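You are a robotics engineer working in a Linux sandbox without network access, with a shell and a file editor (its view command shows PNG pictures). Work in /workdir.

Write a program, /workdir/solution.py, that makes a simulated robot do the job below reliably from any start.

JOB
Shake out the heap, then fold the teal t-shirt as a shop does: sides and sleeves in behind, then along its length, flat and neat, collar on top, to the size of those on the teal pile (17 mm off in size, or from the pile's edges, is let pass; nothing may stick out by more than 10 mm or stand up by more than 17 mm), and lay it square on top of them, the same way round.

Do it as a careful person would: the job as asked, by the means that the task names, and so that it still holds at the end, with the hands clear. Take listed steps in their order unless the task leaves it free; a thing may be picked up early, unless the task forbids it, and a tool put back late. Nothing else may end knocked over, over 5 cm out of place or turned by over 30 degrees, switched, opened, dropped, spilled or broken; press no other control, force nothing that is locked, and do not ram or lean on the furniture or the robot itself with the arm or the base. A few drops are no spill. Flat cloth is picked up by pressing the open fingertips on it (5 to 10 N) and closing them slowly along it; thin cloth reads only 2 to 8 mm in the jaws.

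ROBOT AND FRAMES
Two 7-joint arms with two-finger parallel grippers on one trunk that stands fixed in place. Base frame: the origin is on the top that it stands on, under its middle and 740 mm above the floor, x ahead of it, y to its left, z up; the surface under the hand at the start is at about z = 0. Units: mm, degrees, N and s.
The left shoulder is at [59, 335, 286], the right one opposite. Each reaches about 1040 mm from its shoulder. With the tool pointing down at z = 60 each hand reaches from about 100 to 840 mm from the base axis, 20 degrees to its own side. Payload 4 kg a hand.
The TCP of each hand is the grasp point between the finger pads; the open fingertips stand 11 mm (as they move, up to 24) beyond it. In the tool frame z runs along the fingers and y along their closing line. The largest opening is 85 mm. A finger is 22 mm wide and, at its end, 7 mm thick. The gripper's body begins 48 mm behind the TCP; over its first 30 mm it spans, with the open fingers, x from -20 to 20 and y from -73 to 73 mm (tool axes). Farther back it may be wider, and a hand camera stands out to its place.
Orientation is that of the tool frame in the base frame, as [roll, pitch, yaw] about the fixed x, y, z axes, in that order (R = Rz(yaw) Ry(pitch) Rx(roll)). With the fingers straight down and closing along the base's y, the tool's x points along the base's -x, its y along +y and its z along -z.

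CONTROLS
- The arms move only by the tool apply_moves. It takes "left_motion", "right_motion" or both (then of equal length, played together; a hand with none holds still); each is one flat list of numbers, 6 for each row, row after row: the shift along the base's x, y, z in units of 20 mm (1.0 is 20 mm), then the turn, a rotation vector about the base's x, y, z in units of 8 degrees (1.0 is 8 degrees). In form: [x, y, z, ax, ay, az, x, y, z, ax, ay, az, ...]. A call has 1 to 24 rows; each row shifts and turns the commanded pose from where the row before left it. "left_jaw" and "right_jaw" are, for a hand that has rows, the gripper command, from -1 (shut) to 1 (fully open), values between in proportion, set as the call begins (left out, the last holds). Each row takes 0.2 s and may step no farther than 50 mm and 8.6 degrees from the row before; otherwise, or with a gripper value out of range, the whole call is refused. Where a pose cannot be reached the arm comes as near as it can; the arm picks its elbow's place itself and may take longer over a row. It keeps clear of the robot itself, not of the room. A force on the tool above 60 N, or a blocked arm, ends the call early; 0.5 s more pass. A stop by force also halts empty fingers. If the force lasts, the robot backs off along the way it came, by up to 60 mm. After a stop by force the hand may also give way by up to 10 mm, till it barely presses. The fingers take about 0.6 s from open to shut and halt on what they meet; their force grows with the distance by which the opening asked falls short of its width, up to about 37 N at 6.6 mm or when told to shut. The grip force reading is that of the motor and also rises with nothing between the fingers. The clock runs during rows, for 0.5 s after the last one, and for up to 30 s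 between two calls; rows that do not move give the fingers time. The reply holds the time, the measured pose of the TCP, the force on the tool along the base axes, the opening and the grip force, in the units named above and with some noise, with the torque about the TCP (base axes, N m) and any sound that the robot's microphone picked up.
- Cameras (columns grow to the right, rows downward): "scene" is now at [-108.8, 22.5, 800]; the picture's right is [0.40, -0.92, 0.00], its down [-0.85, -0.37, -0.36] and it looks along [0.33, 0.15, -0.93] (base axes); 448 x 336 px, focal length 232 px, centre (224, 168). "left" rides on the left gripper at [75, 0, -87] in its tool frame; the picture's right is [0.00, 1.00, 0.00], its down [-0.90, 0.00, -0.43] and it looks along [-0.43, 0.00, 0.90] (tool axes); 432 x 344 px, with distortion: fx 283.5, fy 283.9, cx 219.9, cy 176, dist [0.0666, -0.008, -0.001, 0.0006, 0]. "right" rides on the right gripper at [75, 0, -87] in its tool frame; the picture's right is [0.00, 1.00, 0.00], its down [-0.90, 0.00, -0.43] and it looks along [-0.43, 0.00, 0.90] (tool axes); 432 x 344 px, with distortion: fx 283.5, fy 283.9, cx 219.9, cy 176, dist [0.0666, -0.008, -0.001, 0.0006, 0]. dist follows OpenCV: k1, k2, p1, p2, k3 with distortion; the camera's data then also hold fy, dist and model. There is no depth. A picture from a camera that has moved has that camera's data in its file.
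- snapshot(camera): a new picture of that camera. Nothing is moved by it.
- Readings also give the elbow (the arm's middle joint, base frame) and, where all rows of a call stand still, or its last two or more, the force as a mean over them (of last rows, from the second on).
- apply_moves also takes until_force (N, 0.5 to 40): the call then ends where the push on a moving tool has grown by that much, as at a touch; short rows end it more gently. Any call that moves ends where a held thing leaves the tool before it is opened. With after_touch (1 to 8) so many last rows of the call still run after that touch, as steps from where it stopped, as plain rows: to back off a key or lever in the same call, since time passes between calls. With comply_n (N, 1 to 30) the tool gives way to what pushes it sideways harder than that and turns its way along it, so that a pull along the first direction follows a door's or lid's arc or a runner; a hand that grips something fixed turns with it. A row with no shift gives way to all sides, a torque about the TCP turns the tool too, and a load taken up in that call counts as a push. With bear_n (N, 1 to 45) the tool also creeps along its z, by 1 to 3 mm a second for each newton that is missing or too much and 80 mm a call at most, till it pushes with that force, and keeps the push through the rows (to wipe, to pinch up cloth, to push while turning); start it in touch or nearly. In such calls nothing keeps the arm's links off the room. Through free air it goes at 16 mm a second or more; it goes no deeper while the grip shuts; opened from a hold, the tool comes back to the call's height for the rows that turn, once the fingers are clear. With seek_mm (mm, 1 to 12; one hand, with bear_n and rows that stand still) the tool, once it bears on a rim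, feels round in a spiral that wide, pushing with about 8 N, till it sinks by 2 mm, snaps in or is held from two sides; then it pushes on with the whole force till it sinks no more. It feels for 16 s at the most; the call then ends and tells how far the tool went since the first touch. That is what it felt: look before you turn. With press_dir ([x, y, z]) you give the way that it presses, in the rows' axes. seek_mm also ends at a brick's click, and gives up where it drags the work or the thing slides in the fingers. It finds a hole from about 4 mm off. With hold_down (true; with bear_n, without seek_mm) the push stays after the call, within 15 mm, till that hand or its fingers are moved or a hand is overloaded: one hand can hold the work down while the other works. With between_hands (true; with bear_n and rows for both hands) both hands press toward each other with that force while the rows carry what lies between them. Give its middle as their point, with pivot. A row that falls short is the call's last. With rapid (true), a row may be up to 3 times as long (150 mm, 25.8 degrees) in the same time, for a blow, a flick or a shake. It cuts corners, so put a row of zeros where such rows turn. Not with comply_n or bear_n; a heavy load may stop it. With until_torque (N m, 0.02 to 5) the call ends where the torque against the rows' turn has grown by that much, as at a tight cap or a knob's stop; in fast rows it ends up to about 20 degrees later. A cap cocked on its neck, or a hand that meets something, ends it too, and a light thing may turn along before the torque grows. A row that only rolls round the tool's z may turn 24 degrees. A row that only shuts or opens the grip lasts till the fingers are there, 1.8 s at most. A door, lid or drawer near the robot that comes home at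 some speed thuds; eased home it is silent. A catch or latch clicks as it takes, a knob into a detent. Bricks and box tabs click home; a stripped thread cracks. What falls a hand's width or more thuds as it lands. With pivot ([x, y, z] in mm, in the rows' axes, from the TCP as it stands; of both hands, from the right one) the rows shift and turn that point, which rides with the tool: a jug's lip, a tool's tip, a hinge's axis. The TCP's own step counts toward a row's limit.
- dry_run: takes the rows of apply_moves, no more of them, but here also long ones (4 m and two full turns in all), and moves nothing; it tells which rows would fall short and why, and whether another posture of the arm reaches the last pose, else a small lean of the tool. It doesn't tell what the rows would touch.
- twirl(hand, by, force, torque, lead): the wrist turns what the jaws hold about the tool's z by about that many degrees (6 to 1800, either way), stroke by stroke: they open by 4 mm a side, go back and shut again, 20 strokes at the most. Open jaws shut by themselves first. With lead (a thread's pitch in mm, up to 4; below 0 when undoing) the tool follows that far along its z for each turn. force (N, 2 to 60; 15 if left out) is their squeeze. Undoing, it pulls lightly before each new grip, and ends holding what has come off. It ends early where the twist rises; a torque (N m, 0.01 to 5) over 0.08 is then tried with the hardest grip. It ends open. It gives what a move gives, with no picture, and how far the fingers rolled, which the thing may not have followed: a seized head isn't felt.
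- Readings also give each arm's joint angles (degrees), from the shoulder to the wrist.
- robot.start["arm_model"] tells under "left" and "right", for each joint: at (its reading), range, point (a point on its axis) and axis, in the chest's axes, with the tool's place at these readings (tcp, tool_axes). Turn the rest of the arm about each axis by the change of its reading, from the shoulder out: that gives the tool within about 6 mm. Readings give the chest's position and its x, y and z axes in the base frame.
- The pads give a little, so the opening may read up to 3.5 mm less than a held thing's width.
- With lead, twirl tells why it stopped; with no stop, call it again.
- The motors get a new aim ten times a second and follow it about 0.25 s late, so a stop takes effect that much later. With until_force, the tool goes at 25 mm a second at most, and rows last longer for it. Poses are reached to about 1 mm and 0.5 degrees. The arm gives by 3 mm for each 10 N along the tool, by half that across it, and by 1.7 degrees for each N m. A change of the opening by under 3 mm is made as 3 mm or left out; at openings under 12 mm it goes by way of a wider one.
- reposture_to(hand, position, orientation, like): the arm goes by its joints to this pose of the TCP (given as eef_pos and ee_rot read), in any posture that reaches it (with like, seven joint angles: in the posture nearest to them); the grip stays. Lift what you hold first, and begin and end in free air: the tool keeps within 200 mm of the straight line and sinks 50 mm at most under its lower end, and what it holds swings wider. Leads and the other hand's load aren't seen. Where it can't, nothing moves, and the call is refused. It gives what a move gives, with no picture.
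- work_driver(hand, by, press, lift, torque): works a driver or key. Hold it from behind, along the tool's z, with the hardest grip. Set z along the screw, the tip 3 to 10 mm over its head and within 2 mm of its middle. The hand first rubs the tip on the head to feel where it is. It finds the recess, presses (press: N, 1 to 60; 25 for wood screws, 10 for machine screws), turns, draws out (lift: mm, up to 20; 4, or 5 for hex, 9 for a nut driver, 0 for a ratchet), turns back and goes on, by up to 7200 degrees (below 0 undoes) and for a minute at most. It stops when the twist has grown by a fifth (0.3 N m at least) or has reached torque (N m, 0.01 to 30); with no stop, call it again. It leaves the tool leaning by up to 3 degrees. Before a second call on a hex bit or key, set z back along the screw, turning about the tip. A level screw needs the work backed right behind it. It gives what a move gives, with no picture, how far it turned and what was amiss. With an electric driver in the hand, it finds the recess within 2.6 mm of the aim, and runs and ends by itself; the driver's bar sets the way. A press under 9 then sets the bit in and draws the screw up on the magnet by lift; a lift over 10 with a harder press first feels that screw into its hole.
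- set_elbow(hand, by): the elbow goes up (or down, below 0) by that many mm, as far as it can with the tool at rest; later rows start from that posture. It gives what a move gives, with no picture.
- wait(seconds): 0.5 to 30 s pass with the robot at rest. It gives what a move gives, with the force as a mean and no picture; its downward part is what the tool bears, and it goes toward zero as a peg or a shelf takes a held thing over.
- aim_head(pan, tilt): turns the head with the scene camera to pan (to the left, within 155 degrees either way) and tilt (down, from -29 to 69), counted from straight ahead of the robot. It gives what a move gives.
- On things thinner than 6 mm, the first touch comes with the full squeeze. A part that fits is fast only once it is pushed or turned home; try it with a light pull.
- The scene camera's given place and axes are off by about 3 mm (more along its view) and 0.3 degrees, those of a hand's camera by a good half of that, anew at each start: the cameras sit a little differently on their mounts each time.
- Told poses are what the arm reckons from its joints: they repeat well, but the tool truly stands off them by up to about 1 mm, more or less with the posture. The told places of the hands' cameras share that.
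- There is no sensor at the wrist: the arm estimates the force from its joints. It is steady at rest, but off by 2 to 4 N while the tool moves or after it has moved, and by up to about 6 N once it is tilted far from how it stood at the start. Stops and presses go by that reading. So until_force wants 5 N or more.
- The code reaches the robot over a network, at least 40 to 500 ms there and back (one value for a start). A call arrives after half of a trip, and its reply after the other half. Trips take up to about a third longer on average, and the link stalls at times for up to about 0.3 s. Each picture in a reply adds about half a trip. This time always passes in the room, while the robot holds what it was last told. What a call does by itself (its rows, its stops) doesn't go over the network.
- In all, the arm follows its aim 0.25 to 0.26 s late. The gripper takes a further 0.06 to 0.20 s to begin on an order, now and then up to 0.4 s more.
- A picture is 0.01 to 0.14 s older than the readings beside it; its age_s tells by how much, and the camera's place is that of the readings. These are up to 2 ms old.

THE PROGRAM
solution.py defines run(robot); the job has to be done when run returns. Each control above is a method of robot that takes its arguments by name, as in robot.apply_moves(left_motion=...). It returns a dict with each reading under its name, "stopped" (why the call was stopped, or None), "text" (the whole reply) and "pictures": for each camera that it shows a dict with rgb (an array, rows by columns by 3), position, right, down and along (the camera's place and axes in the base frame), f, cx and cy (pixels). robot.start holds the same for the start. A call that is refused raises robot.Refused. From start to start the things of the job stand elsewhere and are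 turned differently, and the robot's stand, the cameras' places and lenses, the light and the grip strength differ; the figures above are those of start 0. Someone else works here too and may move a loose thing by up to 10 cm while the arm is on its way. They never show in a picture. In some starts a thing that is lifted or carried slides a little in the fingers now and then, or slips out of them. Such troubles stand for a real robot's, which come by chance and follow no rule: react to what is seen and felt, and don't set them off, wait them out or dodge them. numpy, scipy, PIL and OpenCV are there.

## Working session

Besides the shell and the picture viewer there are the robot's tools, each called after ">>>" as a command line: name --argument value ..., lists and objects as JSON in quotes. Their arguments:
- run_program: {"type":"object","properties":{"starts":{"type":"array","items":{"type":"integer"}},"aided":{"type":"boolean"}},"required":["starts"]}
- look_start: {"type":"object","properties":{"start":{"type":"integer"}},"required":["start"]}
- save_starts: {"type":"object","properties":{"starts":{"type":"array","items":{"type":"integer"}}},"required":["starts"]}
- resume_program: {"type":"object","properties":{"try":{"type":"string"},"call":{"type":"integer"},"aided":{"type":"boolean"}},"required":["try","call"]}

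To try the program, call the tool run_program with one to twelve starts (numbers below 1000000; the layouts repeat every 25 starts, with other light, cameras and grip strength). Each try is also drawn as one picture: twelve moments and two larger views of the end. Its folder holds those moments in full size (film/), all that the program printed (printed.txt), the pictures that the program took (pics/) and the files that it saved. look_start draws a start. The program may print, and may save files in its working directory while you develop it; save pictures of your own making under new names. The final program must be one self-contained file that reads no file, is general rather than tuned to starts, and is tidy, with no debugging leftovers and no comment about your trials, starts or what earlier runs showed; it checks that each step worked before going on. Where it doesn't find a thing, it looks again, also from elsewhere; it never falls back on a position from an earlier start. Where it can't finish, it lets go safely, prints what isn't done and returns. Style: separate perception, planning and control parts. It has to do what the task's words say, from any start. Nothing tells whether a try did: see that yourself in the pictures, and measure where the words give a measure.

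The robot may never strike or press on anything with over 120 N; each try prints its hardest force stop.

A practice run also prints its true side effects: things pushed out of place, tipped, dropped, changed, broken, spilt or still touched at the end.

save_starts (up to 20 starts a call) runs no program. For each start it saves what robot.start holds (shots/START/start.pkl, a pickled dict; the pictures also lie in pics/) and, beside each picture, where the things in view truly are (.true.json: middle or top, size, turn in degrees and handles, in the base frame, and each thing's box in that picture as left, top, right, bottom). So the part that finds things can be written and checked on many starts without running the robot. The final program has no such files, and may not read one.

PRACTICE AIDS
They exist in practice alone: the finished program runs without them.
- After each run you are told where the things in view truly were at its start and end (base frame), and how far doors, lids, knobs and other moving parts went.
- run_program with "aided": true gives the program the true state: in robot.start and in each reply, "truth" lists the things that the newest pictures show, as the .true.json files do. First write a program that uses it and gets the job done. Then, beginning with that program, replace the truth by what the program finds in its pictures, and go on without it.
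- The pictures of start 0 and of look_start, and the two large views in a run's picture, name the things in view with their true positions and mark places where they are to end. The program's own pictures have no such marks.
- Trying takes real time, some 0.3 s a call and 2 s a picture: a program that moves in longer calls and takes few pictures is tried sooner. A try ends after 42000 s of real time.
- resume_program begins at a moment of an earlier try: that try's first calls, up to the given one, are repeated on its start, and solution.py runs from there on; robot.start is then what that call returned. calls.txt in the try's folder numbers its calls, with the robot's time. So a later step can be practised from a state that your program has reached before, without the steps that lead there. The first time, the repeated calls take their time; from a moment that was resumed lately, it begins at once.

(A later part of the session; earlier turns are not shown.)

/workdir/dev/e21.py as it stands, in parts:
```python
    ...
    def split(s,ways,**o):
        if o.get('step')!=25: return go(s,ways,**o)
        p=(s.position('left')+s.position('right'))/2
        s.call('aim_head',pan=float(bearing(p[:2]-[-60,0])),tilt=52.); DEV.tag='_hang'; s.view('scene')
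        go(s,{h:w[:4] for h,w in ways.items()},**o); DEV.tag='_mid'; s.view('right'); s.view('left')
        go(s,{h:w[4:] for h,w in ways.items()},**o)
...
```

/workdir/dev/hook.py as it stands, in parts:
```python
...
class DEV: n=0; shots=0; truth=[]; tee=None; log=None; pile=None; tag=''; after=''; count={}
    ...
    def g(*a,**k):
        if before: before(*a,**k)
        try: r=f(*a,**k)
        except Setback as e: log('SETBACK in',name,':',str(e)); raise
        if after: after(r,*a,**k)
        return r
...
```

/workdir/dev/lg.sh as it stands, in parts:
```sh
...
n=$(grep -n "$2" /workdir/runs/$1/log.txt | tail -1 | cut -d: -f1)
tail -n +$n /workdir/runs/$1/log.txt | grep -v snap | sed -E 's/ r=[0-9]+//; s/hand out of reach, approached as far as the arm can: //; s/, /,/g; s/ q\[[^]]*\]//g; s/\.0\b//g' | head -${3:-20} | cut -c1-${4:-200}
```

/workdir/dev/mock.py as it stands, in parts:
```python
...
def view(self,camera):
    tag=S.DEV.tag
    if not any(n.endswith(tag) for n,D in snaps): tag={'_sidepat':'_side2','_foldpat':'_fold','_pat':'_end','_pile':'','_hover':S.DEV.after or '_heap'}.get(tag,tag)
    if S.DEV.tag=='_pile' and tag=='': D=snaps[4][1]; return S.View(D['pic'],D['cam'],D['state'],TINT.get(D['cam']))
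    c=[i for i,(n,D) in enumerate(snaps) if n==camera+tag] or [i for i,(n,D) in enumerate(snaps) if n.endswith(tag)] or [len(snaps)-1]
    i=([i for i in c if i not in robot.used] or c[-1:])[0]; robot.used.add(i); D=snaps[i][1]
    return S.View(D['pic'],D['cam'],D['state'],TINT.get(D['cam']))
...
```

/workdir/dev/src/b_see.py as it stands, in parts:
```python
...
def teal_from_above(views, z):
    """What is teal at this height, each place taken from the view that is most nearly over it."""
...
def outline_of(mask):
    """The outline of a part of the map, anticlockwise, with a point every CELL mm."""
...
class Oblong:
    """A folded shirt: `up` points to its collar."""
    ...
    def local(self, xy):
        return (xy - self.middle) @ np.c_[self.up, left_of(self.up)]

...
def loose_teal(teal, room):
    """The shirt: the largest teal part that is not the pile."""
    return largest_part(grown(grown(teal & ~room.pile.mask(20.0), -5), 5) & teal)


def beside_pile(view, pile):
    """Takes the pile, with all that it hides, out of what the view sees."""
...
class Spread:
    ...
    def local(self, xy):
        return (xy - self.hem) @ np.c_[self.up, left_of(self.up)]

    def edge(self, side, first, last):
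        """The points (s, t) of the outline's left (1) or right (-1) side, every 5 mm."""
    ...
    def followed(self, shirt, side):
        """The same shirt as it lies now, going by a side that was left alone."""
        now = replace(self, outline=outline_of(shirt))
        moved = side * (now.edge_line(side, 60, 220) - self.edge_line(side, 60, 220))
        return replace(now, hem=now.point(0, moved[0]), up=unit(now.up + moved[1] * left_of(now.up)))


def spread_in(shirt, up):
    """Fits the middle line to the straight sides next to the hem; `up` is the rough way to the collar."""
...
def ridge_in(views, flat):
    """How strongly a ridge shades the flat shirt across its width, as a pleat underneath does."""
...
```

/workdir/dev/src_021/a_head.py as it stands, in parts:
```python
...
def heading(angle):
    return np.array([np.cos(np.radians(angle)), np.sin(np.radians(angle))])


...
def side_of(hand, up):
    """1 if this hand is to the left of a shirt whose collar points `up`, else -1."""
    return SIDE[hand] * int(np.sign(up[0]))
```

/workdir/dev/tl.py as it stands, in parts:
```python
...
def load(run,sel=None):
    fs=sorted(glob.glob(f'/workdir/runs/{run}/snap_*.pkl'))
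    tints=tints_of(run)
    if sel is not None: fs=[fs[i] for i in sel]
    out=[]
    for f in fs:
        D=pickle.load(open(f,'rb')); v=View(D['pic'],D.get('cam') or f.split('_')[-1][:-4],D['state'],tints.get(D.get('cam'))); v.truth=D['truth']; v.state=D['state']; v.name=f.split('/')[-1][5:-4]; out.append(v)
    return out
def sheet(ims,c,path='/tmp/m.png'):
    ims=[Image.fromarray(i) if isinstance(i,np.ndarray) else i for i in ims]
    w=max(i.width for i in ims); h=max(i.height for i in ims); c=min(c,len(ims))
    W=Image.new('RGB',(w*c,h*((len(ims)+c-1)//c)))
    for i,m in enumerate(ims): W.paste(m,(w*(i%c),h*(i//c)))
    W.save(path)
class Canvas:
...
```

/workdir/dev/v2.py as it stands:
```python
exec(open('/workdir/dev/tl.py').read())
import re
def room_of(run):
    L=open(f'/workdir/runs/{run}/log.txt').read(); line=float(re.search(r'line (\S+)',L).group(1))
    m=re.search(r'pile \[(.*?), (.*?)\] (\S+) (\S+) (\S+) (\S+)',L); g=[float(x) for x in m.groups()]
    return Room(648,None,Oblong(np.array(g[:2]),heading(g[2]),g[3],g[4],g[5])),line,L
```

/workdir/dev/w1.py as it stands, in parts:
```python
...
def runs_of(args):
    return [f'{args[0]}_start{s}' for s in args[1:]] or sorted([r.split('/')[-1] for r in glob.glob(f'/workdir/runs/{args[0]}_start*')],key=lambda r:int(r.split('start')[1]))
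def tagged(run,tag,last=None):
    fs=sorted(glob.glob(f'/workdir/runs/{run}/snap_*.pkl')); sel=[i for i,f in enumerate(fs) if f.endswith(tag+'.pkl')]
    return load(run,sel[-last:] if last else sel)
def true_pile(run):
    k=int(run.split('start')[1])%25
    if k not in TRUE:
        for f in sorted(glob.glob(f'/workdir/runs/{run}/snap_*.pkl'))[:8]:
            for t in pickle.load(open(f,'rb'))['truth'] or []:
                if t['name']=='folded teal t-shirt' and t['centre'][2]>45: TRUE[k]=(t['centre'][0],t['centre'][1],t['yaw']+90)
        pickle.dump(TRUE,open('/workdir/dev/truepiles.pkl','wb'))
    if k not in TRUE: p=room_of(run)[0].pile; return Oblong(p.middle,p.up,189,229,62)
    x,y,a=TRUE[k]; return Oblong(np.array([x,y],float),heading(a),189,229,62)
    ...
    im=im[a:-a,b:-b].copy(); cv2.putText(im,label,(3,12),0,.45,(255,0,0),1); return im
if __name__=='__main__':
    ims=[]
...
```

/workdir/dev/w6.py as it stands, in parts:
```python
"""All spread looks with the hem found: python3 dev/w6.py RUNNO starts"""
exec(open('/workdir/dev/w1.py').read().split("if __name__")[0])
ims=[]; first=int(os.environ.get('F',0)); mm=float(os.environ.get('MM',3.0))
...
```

View /tmp/m.png

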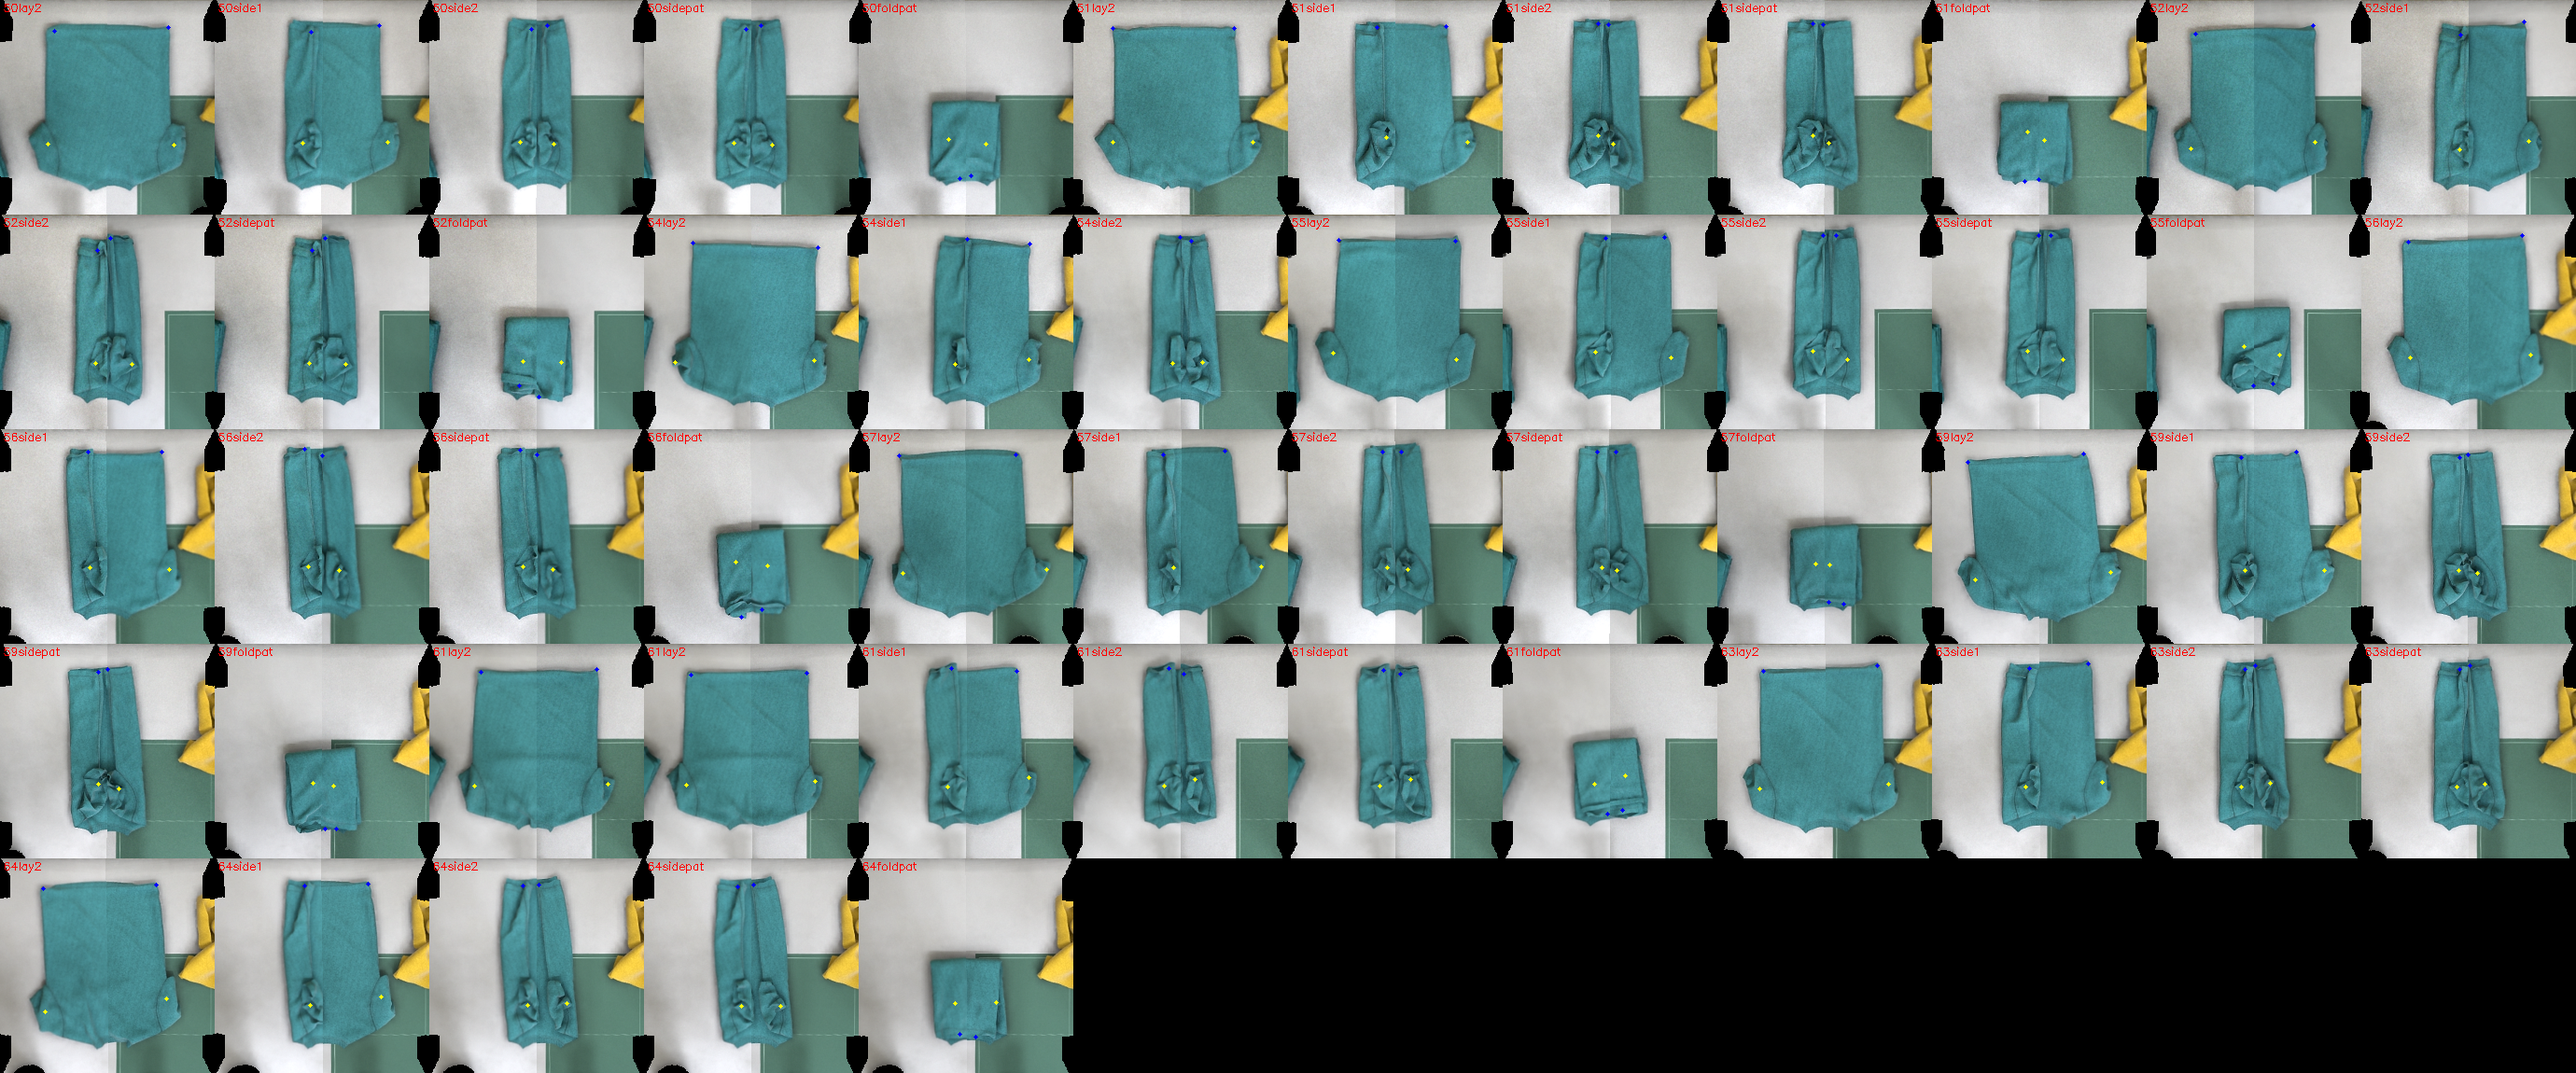

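```bash
cd /workdir; grep -n "def side_crease" -A4 dev/src_018/c_plan.py; grep -n "wanted" dev/src_018/e_job.py | sed -n 1,30p | grep -v "hand in\|ways_through"; cat > dev/w7.py <<'E'
"""Crease profiles: python3 dev/w7.py RUNNO [starts]"""
exec(open('/workdir/dev/w1.py').read().split("if __name__")[0])
def tee(v): return ([t for t in v.truth or [] if t['name']=='teal t-shirt'] or [None])[0]
def mask(vs,room,z): return loose_teal(teal_from_above([beside_pile(v,room.pile) for v in vs],z)[0],room)
S_=np.array([20,70,120,170,220,270,320,350,375]); A=[]
for run in runs_of(sys.argv[1:]):
    if not tagged(run,'_side2',1): continue
    room,line,L=room_of(run); up=np.array([-1.,0])
    m0=mask(tagged(run,'_lay2',2),room,4); flat=spread_in(m0,up); first=side_of('left',flat.up)
    m1=mask(tagged(run,'_side1',2),room,5); f1=flat.followed(m1,-first)
    prof=lambda f,side:np.array([np.mean(f.edge(side,s-5,s+6)[:,1])*side for s in S_])
    p1=prof(f1,first); v2=tagged(run,'_sidepat',2) or tagged(run,'_side2',2)
    f2=replace(f1,outline=outline_of(mask(v2,room,8))); a,b=prof(f2,first),prof(f2,-first)
    t=tee(v2[0]); n=f2.local(np.array(t['neck'][:2]))[1]*first if t else np.nan
    tune=(re.findall(r'tune (.*)',L) or [''])[0]
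    F=lambda x:' '.join('%3.0f'%v for v in x)
    print(run[9:],'one',F(p1),'| L',F(a),'| R',F(b),'| W',F(a+b),'| neck %+.0f'%n,tune); A.append([p1,a,b,a+b])
A=np.array(A); print('av one',' | . '.join(map(F,A.mean(0)))); print('sd one',' | . '.join(map(F,A.std(0))))
E
python3 dev/w7.py 018; python3 dev/w7.py 021
```

```text
142:    def carry(self, wanted, **options):
144:        self.arms.check_hold(wanted)
251:        wanted = np.poly1d([7.0 / 300.0, pile.width / 2 - 3.5])
254:        self.insist(self.fold_side, flat, "left", wanted - 8.0)
257:        over = flat.edge_line(first, 30.0, flat.length - 70.0) - wanted
260:        self.insist(self.fold_side, flat, "right", lambda s: wanted(s) - 4.0 - np.clip(over(s), -7.0, 7.0))
25 one  84  88  89  87  87  88  94  95  96 | L  73  80  82  83  85  86  92  95  95 | R 103 106 106 103 101 101 100  99  96 | W 176 186 188 187 186 187 192 194 191 | neck +4 
26 one  77  81  85  84  84  85  89  88  88 | L  68  73  77  76  76  79  83  82  80 | R  98 104 105 104 104 104 106 107 106 | W 166 178 182 181 180 183 188 189 186 | neck -13 
28 one  78  84  88  90  90  87  88  88  87 | L  70  75  80  80  82  82  82  84  82 | R 102 102 104 102 101 102 104 106 103 | W 172 177 184 182 183 184 186 190 185 | neck -6 
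29 one  81  83  85  84  83  83  83  84  85 | L  70  74  75  74  77  75  78  79  77 | R 106 108 109 110 111 110 111 113 113 | W 176 181 184 184 187 184 189 192 190 | neck -7 
30 one  85  92  93  95  94  92  95  96  96 | L  74  82  86  87  88  89  92  94  94 | R  94  98  96  95  94  95  96  94  95 | W 168 180 182 182 182 184 188 188 188 | neck -6 
31 one  75  81  88  90  92  91  94  95  95 | L  65  72  81  82  84  84  87  89  89 | R 109 107 105 103 101  99 100 101 101 | W 174 180 186 185 185 184 187 190 190 | neck -12 
32 one  85  89  89  90  91  91  93  98  97 | L  68  78  81  83  85  88  91  96  93 | R 111 109 107 108 106 105 103 103  99 | W 179 187 188 191 191 194 195 198 191 | neck -1 
33 one  84  91  92  91  89  90  95  97  93 | L  75  82  82  82  84  86  92  95  88 | R  97  98 102 102 102 103 103 105 100 | W 172 181 184 184 186 189 196 200 188 | neck -1 
35 one  80  82  83  83  82  82  84  85  83 | L  66  70  71  71  72  73  75  76  72 | R 110 110 111 109 110 110 109 107 101 | W 177 180 182 180 182 182 184 183 173 | neck -11 
38 one  82  87  88  88  87  87  89  89  85 | L  75  80  82  80  80  79  83  86  84 | R  95 102 103 102 103 101 103 104 102 | W 170 183 185 182 183 180 186 190 186 | neck -8 
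39 one  86  92  93  91  84  82  85  85  80 | L  74  80  83  83  77  77  80  83  79 | R  90  96  98  99  99  98 102 103 101 | W 164 176 180 182 175 175 182 186 180 | neck -10 
av one  82  86  88  88  88  87  90  91  90 | .  71  77  80  80  81  82  85  87  85 | . 101 104 104 103 103 103 103 104 102 | . 172 181 184 184 184 184 188 191 186
sd one   3   4   3   3   4   4   4   5   6 | .   3   4   4   4   5   5   6   7   7 | .   7   5   4   4   5   4   4   5   5 | .   5   3   2   3   4   5   4   5   5
50 one  74  76  84  89  88  87  91  93  90 | L  65  68  79  81  80  82  86  87  88 | R  87  96  97  96  94  95  95  95  92 | W 152 164 176 176 174 177 181 182 180 | neck -7 16.0 0.04 25.0 4.0
51 one  81  85  87  89  88  87  94  97  93 | L  73  78  83  85  87  90  99 103 101 | R  89  91  89  89  87  90  91  91  90 | W 163 169 172 174 174 180 190 194 191 | neck +6 6.0 0.04 45.0 4.0
52 one  63  68  74  76  75  75  74  76  76 | L  64  69  74  72  69  72  72  74  74 | R  81  90  92  97  98 101 102 104 104 | W 145 158 166 169 167 173 174 178 178 | neck -12 16.0 0.06 45.0 4.0
54 one  71  79  81  81  83  81  83  84  84 | L  69  73  73  75  75  75  76  78  78 | R  70  76  82  87  89  95 100 102 104 | W 139 150 155 162 164 169 176 180 182 | neck -9 6.0 0.06 25.0 4.0
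55 one  78  81  82  83  82  81  86  82  84 | L  71  74  76  75  74  77  80  80  79 | R  82  87  91  93  94  94  96  99  99 | W 153 160 167 168 168 171 176 179 178 | neck -17 16.0 0.04 45.0 1.0
56 one  91  93  92  91  89  85  83  83  82 | L  85  83  82  80  80  76  76  74  73 | R  77  88  90  93  96  99 103 106 106 | W 162 171 172 173 176 175 179 180 180 | neck -13 6.0 0.04 25.0 1.0
57 one  63  65  71  75  78  79  82  82  86 | L  58  63  69  74  76  79  82  84  85 | R  91  94  95  96  99  99  98  98  97 | W 149 157 164 170 175 178 181 183 182 | neck +4 16.0 0.06 25.0 1.0
59 one  73  68  76  79  81  84  87  89  88 | L  70  71  74  77  81  85  88  92  90 | R  95  97  98 101 101 100  99  99  97 | W 164 168 173 178 182 185 188 191 187 | neck +2 6.0 0.06 45.0 1.0
61 one  74  82  81  80  75  78  84  83  83 | L  70  75  75  74  71  74  80  81  80 | R  87  94  96  96  98  99 104 105 101 | W 157 169 170 171 169 173 184 186 181 | neck -6 16.0 0.04 25.0 4.0
63 one  63  73  78  81  82  83  86  87  88 | L  57  67  69  72  75  76  79  83  83 | R  80  89  94  93  93  93  99 101  96 | W 137 157 163 164 167 169 178 184 179 | neck -6 16.0 0.06 45.0 4.0
64 one  67  73  82  85  86  85  85  84  81 | L  62  69  76  83  82  81  81  82  79 | R  89  97 100 102 101 100 100 100 101 | W 151 165 176 185 183 181 181 182 180 | neck -0 6.0 0.06 25.0 1.0
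av one  73  77  81  83  82  82  85  86  85 | .  67  72  75  77  77  79  82  84  83 | .  84  91  93  95  95  97  99 100  99 | . 152 162 169 172 173 175 181 184 182
sd one   8   8   6   5   5   4   5   5   4 | .   8   5   4   4   5   5   7   8   8 | .   7   6   5   4   4   3   4   4   5 | .   9   6   6   6   6   5   5   5   4
```

```bash
cd /workdir; cat > /tmp/c7.py <<'E'
exec(open('/workdir/dev/w1.py').read().split("if __name__")[0])
def tee(v): return [t for t in v.truth or [] if t['name']=='teal t-shirt'][0]
for run in runs_of(['021']):
    if not tagged(run,'_pat',1): continue
    P=true_pile(run); room,line,L=room_of(run)
    m=re.findall(r'folded (\[.*?\]) (\S+) (\S+) (\S+)',L)[-1]; F=Oblong(np.array(eval(m[0])),heading(float(m[1])),float(m[2]),float(m[3]),0)
    a=tee(tagged(run,'_foldpat',2)[0]); g=re.findall(r'pinched (\[.*?\]) (\[.*?\]) (\[.*?\])',L)[-1]
    print(run[9:],'folded neck',F.local(np.array(a['neck'][:2]))*[1,-1],'hem',(F.local(np.array(a['own_corners'])[:2,:2])*[1,-1]).mean(0),'grip leans',eval(g[0])[4:],eval(g[1])[4:],'w',g[2],re.findall(r'tune (.*)',L), 'lay leans',[eval(x)[4:] for x in re.findall(r'laying \[.*?\] \[.*?\] (\[.*?\]) (\[.*?\])',L)[-1]])
    for tag in ('_hang','_mid','_pat'):
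        v=tagged(run,tag,1)[0]; t=tee(v); f=lambda k:'%4d,%4d,%4d'%(*P.local(np.array(k[:2])),k[2])
        print('    ',tag[1:4],'neck',f(t['neck']),'| hem',f(np.mean(t['own_corners'][:2],axis=0)),'| slv',f(np.mean(t['own_corners'][2:],axis=0)),*([] if tag=='_pat' else ['| L',f(v.state['left_eef_pos']),'R',f(v.state['right_eef_pos'])]),'| corners',*['%d,%d'%tuple(P.local(np.array(k[:2]))) for k in t['corners']])
E
python3 /tmp/c7.py; python3 -c "
import numpy as np
R=np.load('/tmp/R.npy')
for cols in ([1],[2]):
  X=np.c_[R[:,cols],np.ones(len(R))]; w=np.linalg.lstsq(X,R[:,8],rcond=None)[0]; print(w,(R[:,8]-X@w).std())"
```

```text
50 folded neck [100.6  -6.1] hem [90.2 -2.3] grip leans [-0.1, -3.0] [0.5, 21.0] w [7.5, 8.3] ['16.0 0.04 25.0 4.0'] lay leans [[-18.0, -18.0], [0.0, 6.0]]
     han neck  170,   3,  67 | hem  139,   8,  89 | slv  147,  -4, 162 | L  153,  67, 290 R  152, -60, 290 | corners 114,-73 169,-82 155,92 106,75
     mid neck  135,   7,  45 | hem  119,   5,  64 | slv   51, -10,  75 | L  -21,  68, 148 R  -28, -60, 148 | corners -30,-81 136,-81 133,94 -31,88
     pat neck  113,   5,  63 | hem   88,   3,  70 | slv   18, -10,  73 | corners -103,-81 106,-84 101,90 -100,90
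51 folded neck [98.   1.1] hem [95.5 10.6] grip leans [-0.0, -0.0] [0.0, 21.0] w [8.6, 8.6] ['6.0 0.04 45.0 4.0'] lay leans [[0.0, 0.0], [-9.0, 30.0]]
     han neck  179,  -2,  73 | hem  145,  12,  91 | slv  148,   2, 187 | L  147,  72, 290 R  145, -69, 289 | corners 110,-56 169,-67 156,90 95,77
     mid neck  125,  12,  49 | hem  112,  19,  72 | slv   27,   5,  77 | L  -40,  68, 140 R  -29, -69, 141 | corners 132,-76 123,98 -49,88 -33,-78
     pat neck  107,  22,  64 | hem   82,  22,  72 | slv   -5,  10,  73 | corners 107,-66 91,107 -115,81 -101,-78
52 folded neck [94.3  2.1] hem [84.8 22.6] grip leans [-0.0, -3.0] [0.0, 24.0] w [7.6, 7.9] ['16.0 0.06 45.0 4.0'] lay leans [[-3.0, -15.0], [3.0, 12.0]]
     han neck  168,  -4,  74 | hem  139,   7,  97 | slv  139, -14, 154 | L  151,  66, 289 R  150, -59, 289 | corners 164,-76 168,74 110,86 93,-61
     mid neck  123,  -6,  50 | hem  104,   3,  70 | slv   50, -18,  75 | L  -36,  62, 141 R  -37, -62, 141 | corners 125,-85 122,82 -41,81 -38,-80
     pat neck  103,  -4,  64 | hem   76,   2,  70 | slv   22, -18,  71 | corners 97,-85 96,84 -111,73 -106,-79
55 folded neck [103.7  -8.9] hem [ 90.5 -19.2] grip leans [-0.0, -0.0] [0.4, 24.0] w [8.7, 7.6] ['16.0 0.04 45.0 1.0'] lay leans [[-15.0, -12.0], [0.0, 9.0]]
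     han neck  164,  -7,  68 | hem  142,   4,  94 | slv  142, -14, 164 | L  160,  68, 291 R  145, -58, 292 | corners 152,-87 171,75 119,98 105,-72
     mid neck  120, -15,  44 | hem  105,  -2,  67 | slv   40, -21,  77 | L  -29,  66, 140 R  -43, -61, 140 | corners -50,-81 128,-82 127,70 -41,85
     pat neck  106, -19,  64 | hem   76,  -7,  66 | slv   13, -23,  74 | corners -114,-83 92,-104 102,66 -110,79
56 folded neck [90.9  6. ] hem [102.8   8.3] grip leans [0.0, -0.0] [-1.6, 23.9] w [7.7, 6.5] ['6.0 0.04 25.0 1.0'] lay leans [[0.0, 0.0], [-27.0, 24.0]]
     han neck  165,  11,  83 | hem  135,  21,  89 | slv  141,   7, 192 | L  151,  66, 299 R  137, -66, 300 | corners 86,-39 170,-73 165,79 118,85
     mid neck  125,   8,  50 | hem  116,  18,  62 | slv   23,   0,  78 | L  -32,  62, 154 R  -27, -68, 154 | corners -37,-86 130,-76 121,87 -42,81
     pat neck   98,  12,  64 | hem   85,  16,  68 | slv   -8,   0,  74 | corners -109,-88 96,-84 80,94 -117,74
57 folded neck [102.7   8.9] hem [ 92.5 -24.8] grip leans [0.0, -0.0] [-0.5, 21.0] w [7.6, 6.4] ['16.0 0.06 25.0 1.0'] lay leans [[-18.0, -6.0], [6.0, 3.0]]
     han neck  178,  11,  71 | hem  145, -18,  92 | slv  147,   9, 169 | L  156,  72, 292 R  150, -64, 291 | corners 162,-92 160,91 103,74 102,-78
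     mid neck  125,   5,  41 | hem  112, -24,  70 | slv   41,   5,  74 | L  -21,  71, 150 R  -32, -66, 149 | corners 128,-101 132,82 -32,87 -32,-91
     pat neck  111,  -1,  64 | hem   80, -30,  70 | slv    9,   2,  72 | corners 92,-109 108,76 -104,82 -114,-78
59 folded neck [97.9  4.5] hem [ 97.9 -16. ] grip leans [0.0, -0.0] [-1.0, 21.0] w [6.6, 9.0] ['6.0 0.06 45.0 1.0'] lay leans [[0.0, -3.0], [-9.0, 18.0]]
     han neck  161,   5,  69 | hem  132,   2,  87 | slv  142,   3, 186 | L  151,  71, 289 R  142, -67, 289 | corners 164,-67 159,95 107,77 100,-55
     mid neck  131,   0,  57 | hem  116,  -5,  69 | slv   22,   0,  80 | L  -34,  72, 142 R  -31, -64, 142 | corners 115,-87 128,89 -33,95 -41,-80
     pat neck  103,   3,  65 | hem   85,  -4,  69 | slv  -10,   1,  75 | corners 87,-83 96,95 -104,90 -112,-79
61 folded neck [100.5   8.6] hem [82.1 -8.3] grip leans [0.0, -0.0] [-2.3, 23.9] w [7.2, 6.8] ['16.0 0.04 25.0 4.0'] lay leans [[-3.0, -9.0], [3.0, 15.0]]
     han neck  167,   2,  60 | hem  135, -15, 104 | slv  140,  -6, 165 | L  145,  71, 289 R  153, -57, 288 | corners 158,-109 172,67 111,75 104,-85
     mid neck  123,   3,  30 | hem   99, -18,  68 | slv   43, -10,  76 | L  -32,  65, 149 R  -24, -63, 149 | corners 128,-103 129,85 -32,83 -28,-82
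     pat neck  114,   1,  63 | hem   69, -16,  69 | slv   11, -11,  74 | corners 100,-108 104,88 -112,69 -106,-83
64 folded neck [101.9   9.2] hem [88.9  9.3] grip leans [0.0, -0.0] [-1.4, 21.0] w [7.1, 8.7] ['6.0 0.06 25.0 1.0'] lay leans [[0.0, 0.0], [-3.0, 27.0]]
     han neck  180,-134,  76 | hem  143, -95, 102 | slv  146,-130, 158 | L  152, -47, 293 R  136,-182, 292 | corners 114,-184 170,-200 154,-16 106,-14
     mid neck  127,  -3,  34 | hem  101,   7,  69 | slv   51, -15,  74 | L  -33,  69, 147 R  -33, -65, 146 | corners -30,-83 119,-83 132,83 -41,93
     pat neck  114,  11,  63 | hem   75,  21,  69 | slv   21,  -9,  72 | corners -100,-79 104,-76 102,99 -112,89
[ 1.35905159 -1.88472077] 7.028172719460821
[2.65157353 1.08798597] 6.118045178233613
```

```bash
cd /workdir; cat dev/w4.py; cat > /tmp/c8.py <<'E'
exec(open('/workdir/dev/w1.py').read().split("if __name__")[0])
ims=[]
for run in runs_of(['018'])+runs_of(['021']):
    vs=tagged(run,'_lay1')[:2]
    if not vs: continue
    room,line,L=room_of(run); v2=tagged(run,'_lay2')[:2]; r=''
    if v2:
        m=loose_teal(teal_from_above([beside_pile(v,room.pile) for v in v2],4)[0],room); f=spread_in(m,(-1,0)); r=' r%d L%d'%(1000*ridge_in(v2,f),f.length)
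    c=Canvas(vs,(390,line),230,250,1.7,8,run[9:]+r)
    for t in vs[0].truth or []:
        if t['name']=='teal t-shirt': c.dot(t['neck'],(255,0,0))
    ims.append(c.im)
sheet(ims,6)
E
python3 /tmp/c8.py
```

```text
"""Shading: python3 dev/w4.py RUNNO tags starts"""
exec(open('/workdir/dev/w1.py').read().split("if __name__")[0])
ims=[]; tags=sys.argv[2].split(',')
for run in runs_of(sys.argv[1:2]+sys.argv[3:]):
    room,line,L=room_of(run); fs=sorted(glob.glob(f'/workdir/runs/{run}/snap_*.pkl'))
    for tag in tags:
        sel=[i for i,f in enumerate(fs) if f[:-4].split('_')[-1]==tag and 'left' in f and i+1<len(fs) and 'right' in fs[i+1]][:1]
        for i in sel:
            vs=load(run,[i,i+1]); c=Canvas(vs,(365,line),250,220,2.0,5,'')
            g=np.log(c.im[...,1].astype(np.float32)+8); d=cv2.GaussianBlur(g,(0,0),1.2)-cv2.GaussianBlur(g,(0,0),12)
            im=np.repeat(np.clip(128+d*900,0,255).astype(np.uint8)[...,None],3,2).copy(); cv2.putText(im,run[9:]+tag,(3,12),0,.45,(255,0,0),1); ims.append(im)
sheet(ims,int(os.environ.get('C',6)))
```

View /tmp/m.png

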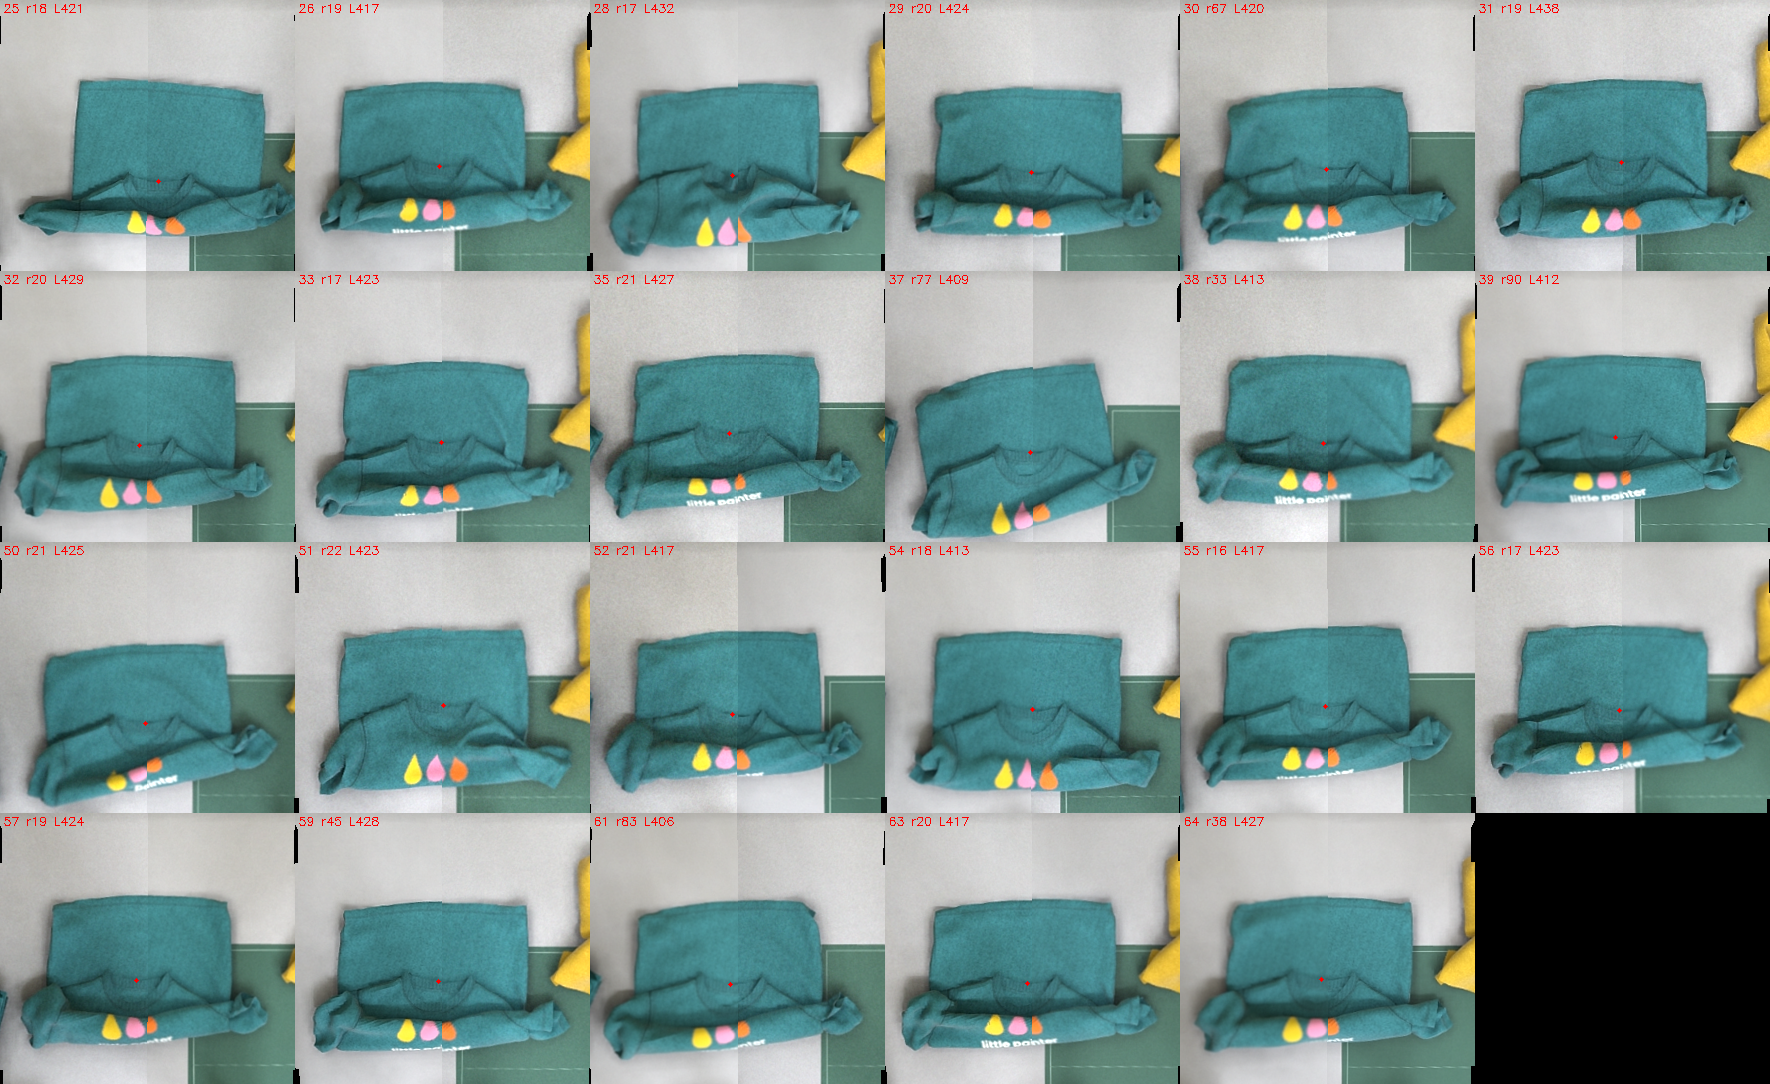

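```bash
cd /workdir; for s in 018_start{25,26,28,29,31,32,33,35} 021_start{50,51,52,54,55,56,57,63} X 018_start{30,37,38,39} 021_start{59,61,64}; do [ $s = X ] && echo && continue; echo $s $(grep -m1 -B1 "^span" runs/$s/log.txt | sed -E 's/q\[[^]]*\]//g; s/r=[0-9]+//; s/!.*//' | tr '\n' ' '); done; sed -n '/snap9 /,/^ridge/p' runs/021_start61/log.txt | sed -E 's/q\[[^]]*\]//g' | cut -c1-170
```

```text
018_start25 [42] t=74.3 L[379, 158, 440] F[0, -3, 0] w3.2 | R[379, -308, 440] F[-1, 2, -1] w4.3 span 454.4
018_start26 [36] t=67.6 L[380, 268, 440] F[0, -4, 0] w6.1 | R[380, -119, 440] F[1, 2, 0] w5.2 span 375.1
018_start28 [34] t=51.4 L[380, 312, 440] F[0, -4, 0] w6.0 | R[380, -62, 441] F[0, 4, 1] w5.2 span 362.0
018_start29 [47] t=97.9 L[380, 201, 440] F[-1, -6, 0] w5.6 | R[380, -202, 441] F[2, 5, 0] w4.8 span 390.5
018_start31 [39] t=72.2 L[381, 274, 440] F[1, -3, 0] w4.8 | R[380, -123, 440] F[0, 3, 2] w4.8 span 384.2
018_start32 [42] t=81.4 L[380, 10, 442] F[2, -4, 0] w6.1 | R[381, -360, 440] F[0, 2, -1] w4.8 span 357.3
018_start33 [41] t=66.7 L[380, 275, 440] F[-1, -4, 1] w4.7 | R[379, -124, 440] F[0, 5, -2] w5.0 span 387.6
018_start35 [45] t=84.6 L[380, 119, 440] F[1, -3, 0] w4.3 | R[380, -257, 440] F[-1, 4, 1] w3.5 span 363.9
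021_start50 [42] t=76.7 L[380, 130, 440] F[2, -4, -2] w4.4 | R[381, -269, 440] F[-2, 5, 0] w3.9 span 185.27 387.6
021_start51 [35] t=60.7 L[380, 267, 440] F[2, -4, -1] w7.0 | R[380, -117, 441] F[-1, 2, -1] w5.1 span 181.66 371.4
021_start52 [43] t=92.4 L[379, 189, 440] F[0, -4, 0] w6.5 | R[380, -190, 440] F[2, 4, 0] w3.6 span 184.22 367.1
021_start54 [47] t=97.0 L[379, 193, 440] F[0, -2, -1] w6.5 | R[380, -193, 441] F[0, 2, -1] w5.2 span 175.7 373.6
021_start55 [42] t=88.6 L[379, 178, 440] F[-2, -7, -1] w6.8 | R[379, -210, 440] F[0, 2, -2] w4.9 span 186.0 376.4
021_start56 [37] t=63.3 L[380, 273, 441] F[-2, -4, -1] w6.5 | R[380, -122, 440] F[0, 4, 3] w4.8 span 183.73 382.6
021_start57 [41] t=81.6 L[380, 8, 441] F[0, -3, 0] w5.3 | R[380, -357, 441] F[-1, 0, 2] w4.8 span 182.78 352.8
021_start63 [41] t=73.9 L[379, 268, 440] F[1, -6, -2] w6.3 | R[381, -117, 440] F[-1, 4, 1] w5.9 span 185.02 373.1

018_start30 [43] t=83.9 L[381, 178, 440] F[-1, -5, -1] w6.5 | R[380, -207, 441] F[3, 5, -1] w4.4 span 372.8
018_start37 [43] t=77.7 L[380, 186, 440] F[0, -5, -1] w4.8 | R[380, -225, 442] F[0, 4, -1] w3.5 span 399.2
018_start38 [41] t=62.8 L[380, 268, 440] F[0, -4, 0] w4.8 | R[379, -117, 440] F[2, 4, 0] w4.8 span 372.8
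018_start39 [39] t=69.0 L[380, 315, 440] F[-3, -3, 0] w6.2 | R[379, -65, 441] F[0, 4, -1] w4.7 span 368.3
021_start59 [38] t=72.4 L[381, 267, 440] F[1, -3, 0] w4.7 | R[380, -116, 439] F[1, 3, 0] w5.1 span 184.06 371.0
021_start61 [44] t=82.0 L[379, 183, 440] F[0, -6, 0] w4.9 | R[380, -192, 440] F[1, 2, -1] w4.9 span 182.7 363.6
021_start64 [38] t=58.6 L[380, 314, 440] F[1, -5, 0] w4.3 | R[379, -64, 439] F[-1, 4, 0] w4.0 span 181.7 365.4
   [32] snap9 right _heap [[167, 41, 1], [239, 53, 1], [300, -45, 1], [186, 124, 1], [331, 32, 5]] top 111.0 open 0.2
[33] t=53.9 r=9 L[340, 520, 380] F[-1, 0, -1] w85.1  | R[213, -78, 327] F[3, -1, 0] w85.1  reposture_to
[34] t=57.4 r=11 L[190, 119, 272] F[0, 0, 1] w46.4  | R[303, -30, 271] F[0, 0, -1] w46.4 
[35] t=62.8 r=20 L[190, 119, 272] F[0, 0, 2] w46.4  | R[303, -30, 271] F[0, 0, 0] w46.4  reposture_to
   [36] snap10 left _hover [[167, 41, 1], [239, 53, 1], [300, -45, 1], [186, 124, 1], [331, 32, 5]] top 111.0 open 0.2
   [37] snap11 right _hover [[167, 41, 1], [239, 53, 1], [300, -45, 1], [186, 124, 1], [331, 32, 5]] top 111.0 open 0.2
[38] t=64.2 r=4 L[188, 120, 162] F[1, 0, 1] w46.4  | R[303, -29, 161] F[0, 0, 0] w46.4 
[39] t=65.5 r=42 L[189, 119, 32] F[0, 0, 3] w46.4  | R[303, -29, 31] F[1, 0, 0] w46.4 
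[40] t=66.3 r=51 L[190, 118, 27] F[2, -1, 13] w47.5  | R[303, -29, 25] F[0, 0, 7] w46.7 
[41] t=67.1 r=64 L[189, 119, 27] F[1, -1, 11] w47.1  | R[303, -29, 25] F[0, 0, 7] w46.7 
[42] t=73.3 r=456 L[190, 117, 29] F[0, -3, 15] w6.1  | R[303, -27, 28] F[0, 1, 10] w5.7 
pinched [189.2, 119.3, 21.8, 227.9, 2.0, 2.2] [302.7, -28.9, 21.3, -141.8, -0.0, -0.0] [6.1, 5.7]
[43] t=77.1 r=193 L[380, 86, 440] F[0, 0, 0] w4.9  | R[380, -96, 441] F[0, 1, -1] w4.9 
[44] t=82.0 r=218 L[379, 183, 440] F[0, -6, 0] w4.9  | R[380, -192, 440] F[1, 2, -1] w4.9    ! ["stopped in row 6 (left hand): the force on the tool changed by as much as
span 182.7 363.6
[45] t=84.8 r=92 L[380, 178, 440] F[-1, -2, 1] w4.9  | R[380, -187, 440] F[0, 2, -1] w4.9 
[46] t=88.8 r=110 L[258, 162, 100] F[0, 0, 0] w4.9  | R[258, -172, 100] F[1, 1, 0] w4.9 
[47] t=90.2 r=31 L[258, 162, 100] F[0, 0, 0] w46.0  | R[258, -173, 100] F[1, 1, 0] w46.4 
[48] t=91.6 r=6 L[258, 163, 249] F[1, -2, 0] w46.0  | R[258, -173, 248] F[1, -1, -2] w46.4 
[49] t=94.8 r=14 L[360, 154, 395] F[0, -1, 0] w85.1  | R[360, -165, 396] F[2, 0, -2] w85.1 
   [50] snap12 left _lay1 [[435, 152, 4], [451, -135, 11], [265, -205, 4], [245, 202, 14], [330, 7, 6]] top 47.0 open 0.57
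   [51] snap13 right _lay1 [[435, 152, 4], [451, -135, 11], [265, -205, 4], [245, 202, 14], [330, 7, 6]] top 47.0 open 0.57
[52] t=100.2 r=11 L[360, 153, 396] F[-2, 0, 0] w85.1  | R[360, -164, 396] F[2, 0, -2] w85.1  reposture_to
[53] t=104.9 r=10 L[360, 153, 396] F[-2, 0, 1] w85.1  | R[360, -163, 396] F[0, 0, 0] w85.1  reposture_to
flat no 83656.0
hem 276.32 5.24
hem 276.32 5.24
[54] t=108.6 r=11 L[430, 143, 223] F[0, 1, 1] w28.1  | R[452, -101, 223] F[0, 0, -1] w27.7 
[55] t=112.7 r=15 L[430, 142, 224] F[0, -2, 0] w28.1  | R[452, -101, 223] F[0, 0, -2] w27.7  reposture_to
[56] t=117.2 r=14 L[430, 142, 224] F[-1, -1, 0] w28.1  | R[452, -100, 223] F[1, -1, -2] w27.7  reposture_to
   [57] snap14 left _hover [[435, 152, 4], [451, -135, 11], [265, -205, 4], [245, 202, 14], [330, 7, 6]] top 47.0 open 0.57
   [58] snap15 right _hover [[435, 152, 4], [451, -135, 11], [265, -205, 4], [245, 202, 14], [330, 7, 6]] top 47.0 open 0.57
[59] t=118.5 r=3 L[430, 144, 113] F[0, 0, 2] w28.1  | R[452, -102, 113] F[0, 0, 0] w27.7 
[60] t=119.8 r=15 L[430, 144, 32] F[0, 0, 2] w28.1  | R[452, -101, 32] F[1, -1, 0] w27.7 
[61] t=120.6 r=17 L[431, 143, 26] F[2, -1, 6] w28.1  | R[452, -101, 26] F[-1, 0, 4] w28.1 
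[62] t=121.4 r=19 L[431, 143, 26] F[1, -1, 6] w28.1  | R[453, -101, 26] F[-2, -1, 7] w28.1 
[63] t=127.6 r=179 L[431, 143, 27] F[1, -1, 6] w2.7  | R[453, -101, 26] F[0, 0, 7] w2.7 
pinched [430.0, 142.6, 23.3, 275.2, 0.0, -0.0] [452.3, -100.7, 23.3, -264.8, -0.0, 0.0] [2.7, 2.7]
[64] t=130.6 r=79 L[330, 116, 530] F[-1, 0, 0] w2.7  | R[330, -125, 530] F[2, 1, -3] w2.7 
[65] t=132.2 r=33 L[330, 131, 530] F[-1, -2, 0] w2.7  | R[330, -140, 530] F[1, 1, -2] w2.7    ! ["stopped in row 2 (left hand): the force on the tool changed by as much a
span 240.32 262.7
[66] t=135.3 r=67 L[330, 127, 530] F[-2, -2, 0] w2.7  | R[331, -137, 530] F[0, 0, -3] w2.7 
[67] t=140.7 r=132 L[554, 126, 32] F[-1, -2, 1] w2.7  | R[554, -136, 32] F[-1, 0, 0] w2.7 
[68] t=142.1 r=33 L[554, 127, 32] F[-1, 0, 1] w35.7  | R[554, -137, 32] F[0, 0, -1] w35.7 
[69] t=143.6 r=20 L[554, 127, 181] F[-1, 0, 0] w35.7  | R[554, -137, 181] F[0, 0, 0] w35.7 
[70] t=147.1 r=13 L[359, 154, 396] F[-1, 0, 1] w85.1  | R[359, -164, 396] F[3, -1, -1] w84.7 
   [71] snap16 left _lay2 [[567, 137, 9], [575, -159, 3], [281, -189, 1], [274, 156, 1], [170, 4, 11]] top 29.0 open 0.86
   [72] snap17 right _lay2 [[567, 137, 9], [575, -159, 3], [281, -189, 1], [274, 156, 1], [170, 4, 11]] top 29.0 open 0.86
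[73] t=153.1 r=12 L[360, 153, 396] F[0, 1, -1] w85.1  | R[360, -164, 396] F[2, -1, -1] w84.7  reposture_to
[74] t=159.0 r=12 L[360, 153, 396] F[-1, 1, -1] w85.1  | R[359, -163, 395] F[1, 0, -3] w84.7  reposture_to
flat [570.4, -8.8] 177.48 406.57 158.23
ridge 83.87
```

```bash
cd /workdir; cat > /tmp/c9.py <<'E'
exec(open('/workdir/dev/w1.py').read().split("if __name__")[0])
ims=[]
for run,tags in (('021_start61',['_lay2','_side1','_side2']),('018_start39',['_lay2','_side2']),('018_start37',['_lay2']),('018_start30',['_lay2','_side1']),('021_start59',['_lay2'])):
    room,line,L=room_of(run)
    for tag in tags:
        V=tagged(run,tag)
        for k in range(0,len(V),2):
            c=Canvas(V[k:k+2],(330,line),190,215,1.25,5,''); im=np.clip((c.im.astype(np.float32)-[0,50,50])*[1,2.2,2.2],0,255).astype(np.uint8); cv2.putText(im,run[9:]+tag,(3,12),0,.45,(255,0,0),1); ims.append(im)
sheet(ims,5)
E
python3 /tmp/c9.py
```

```text
(no output)
```

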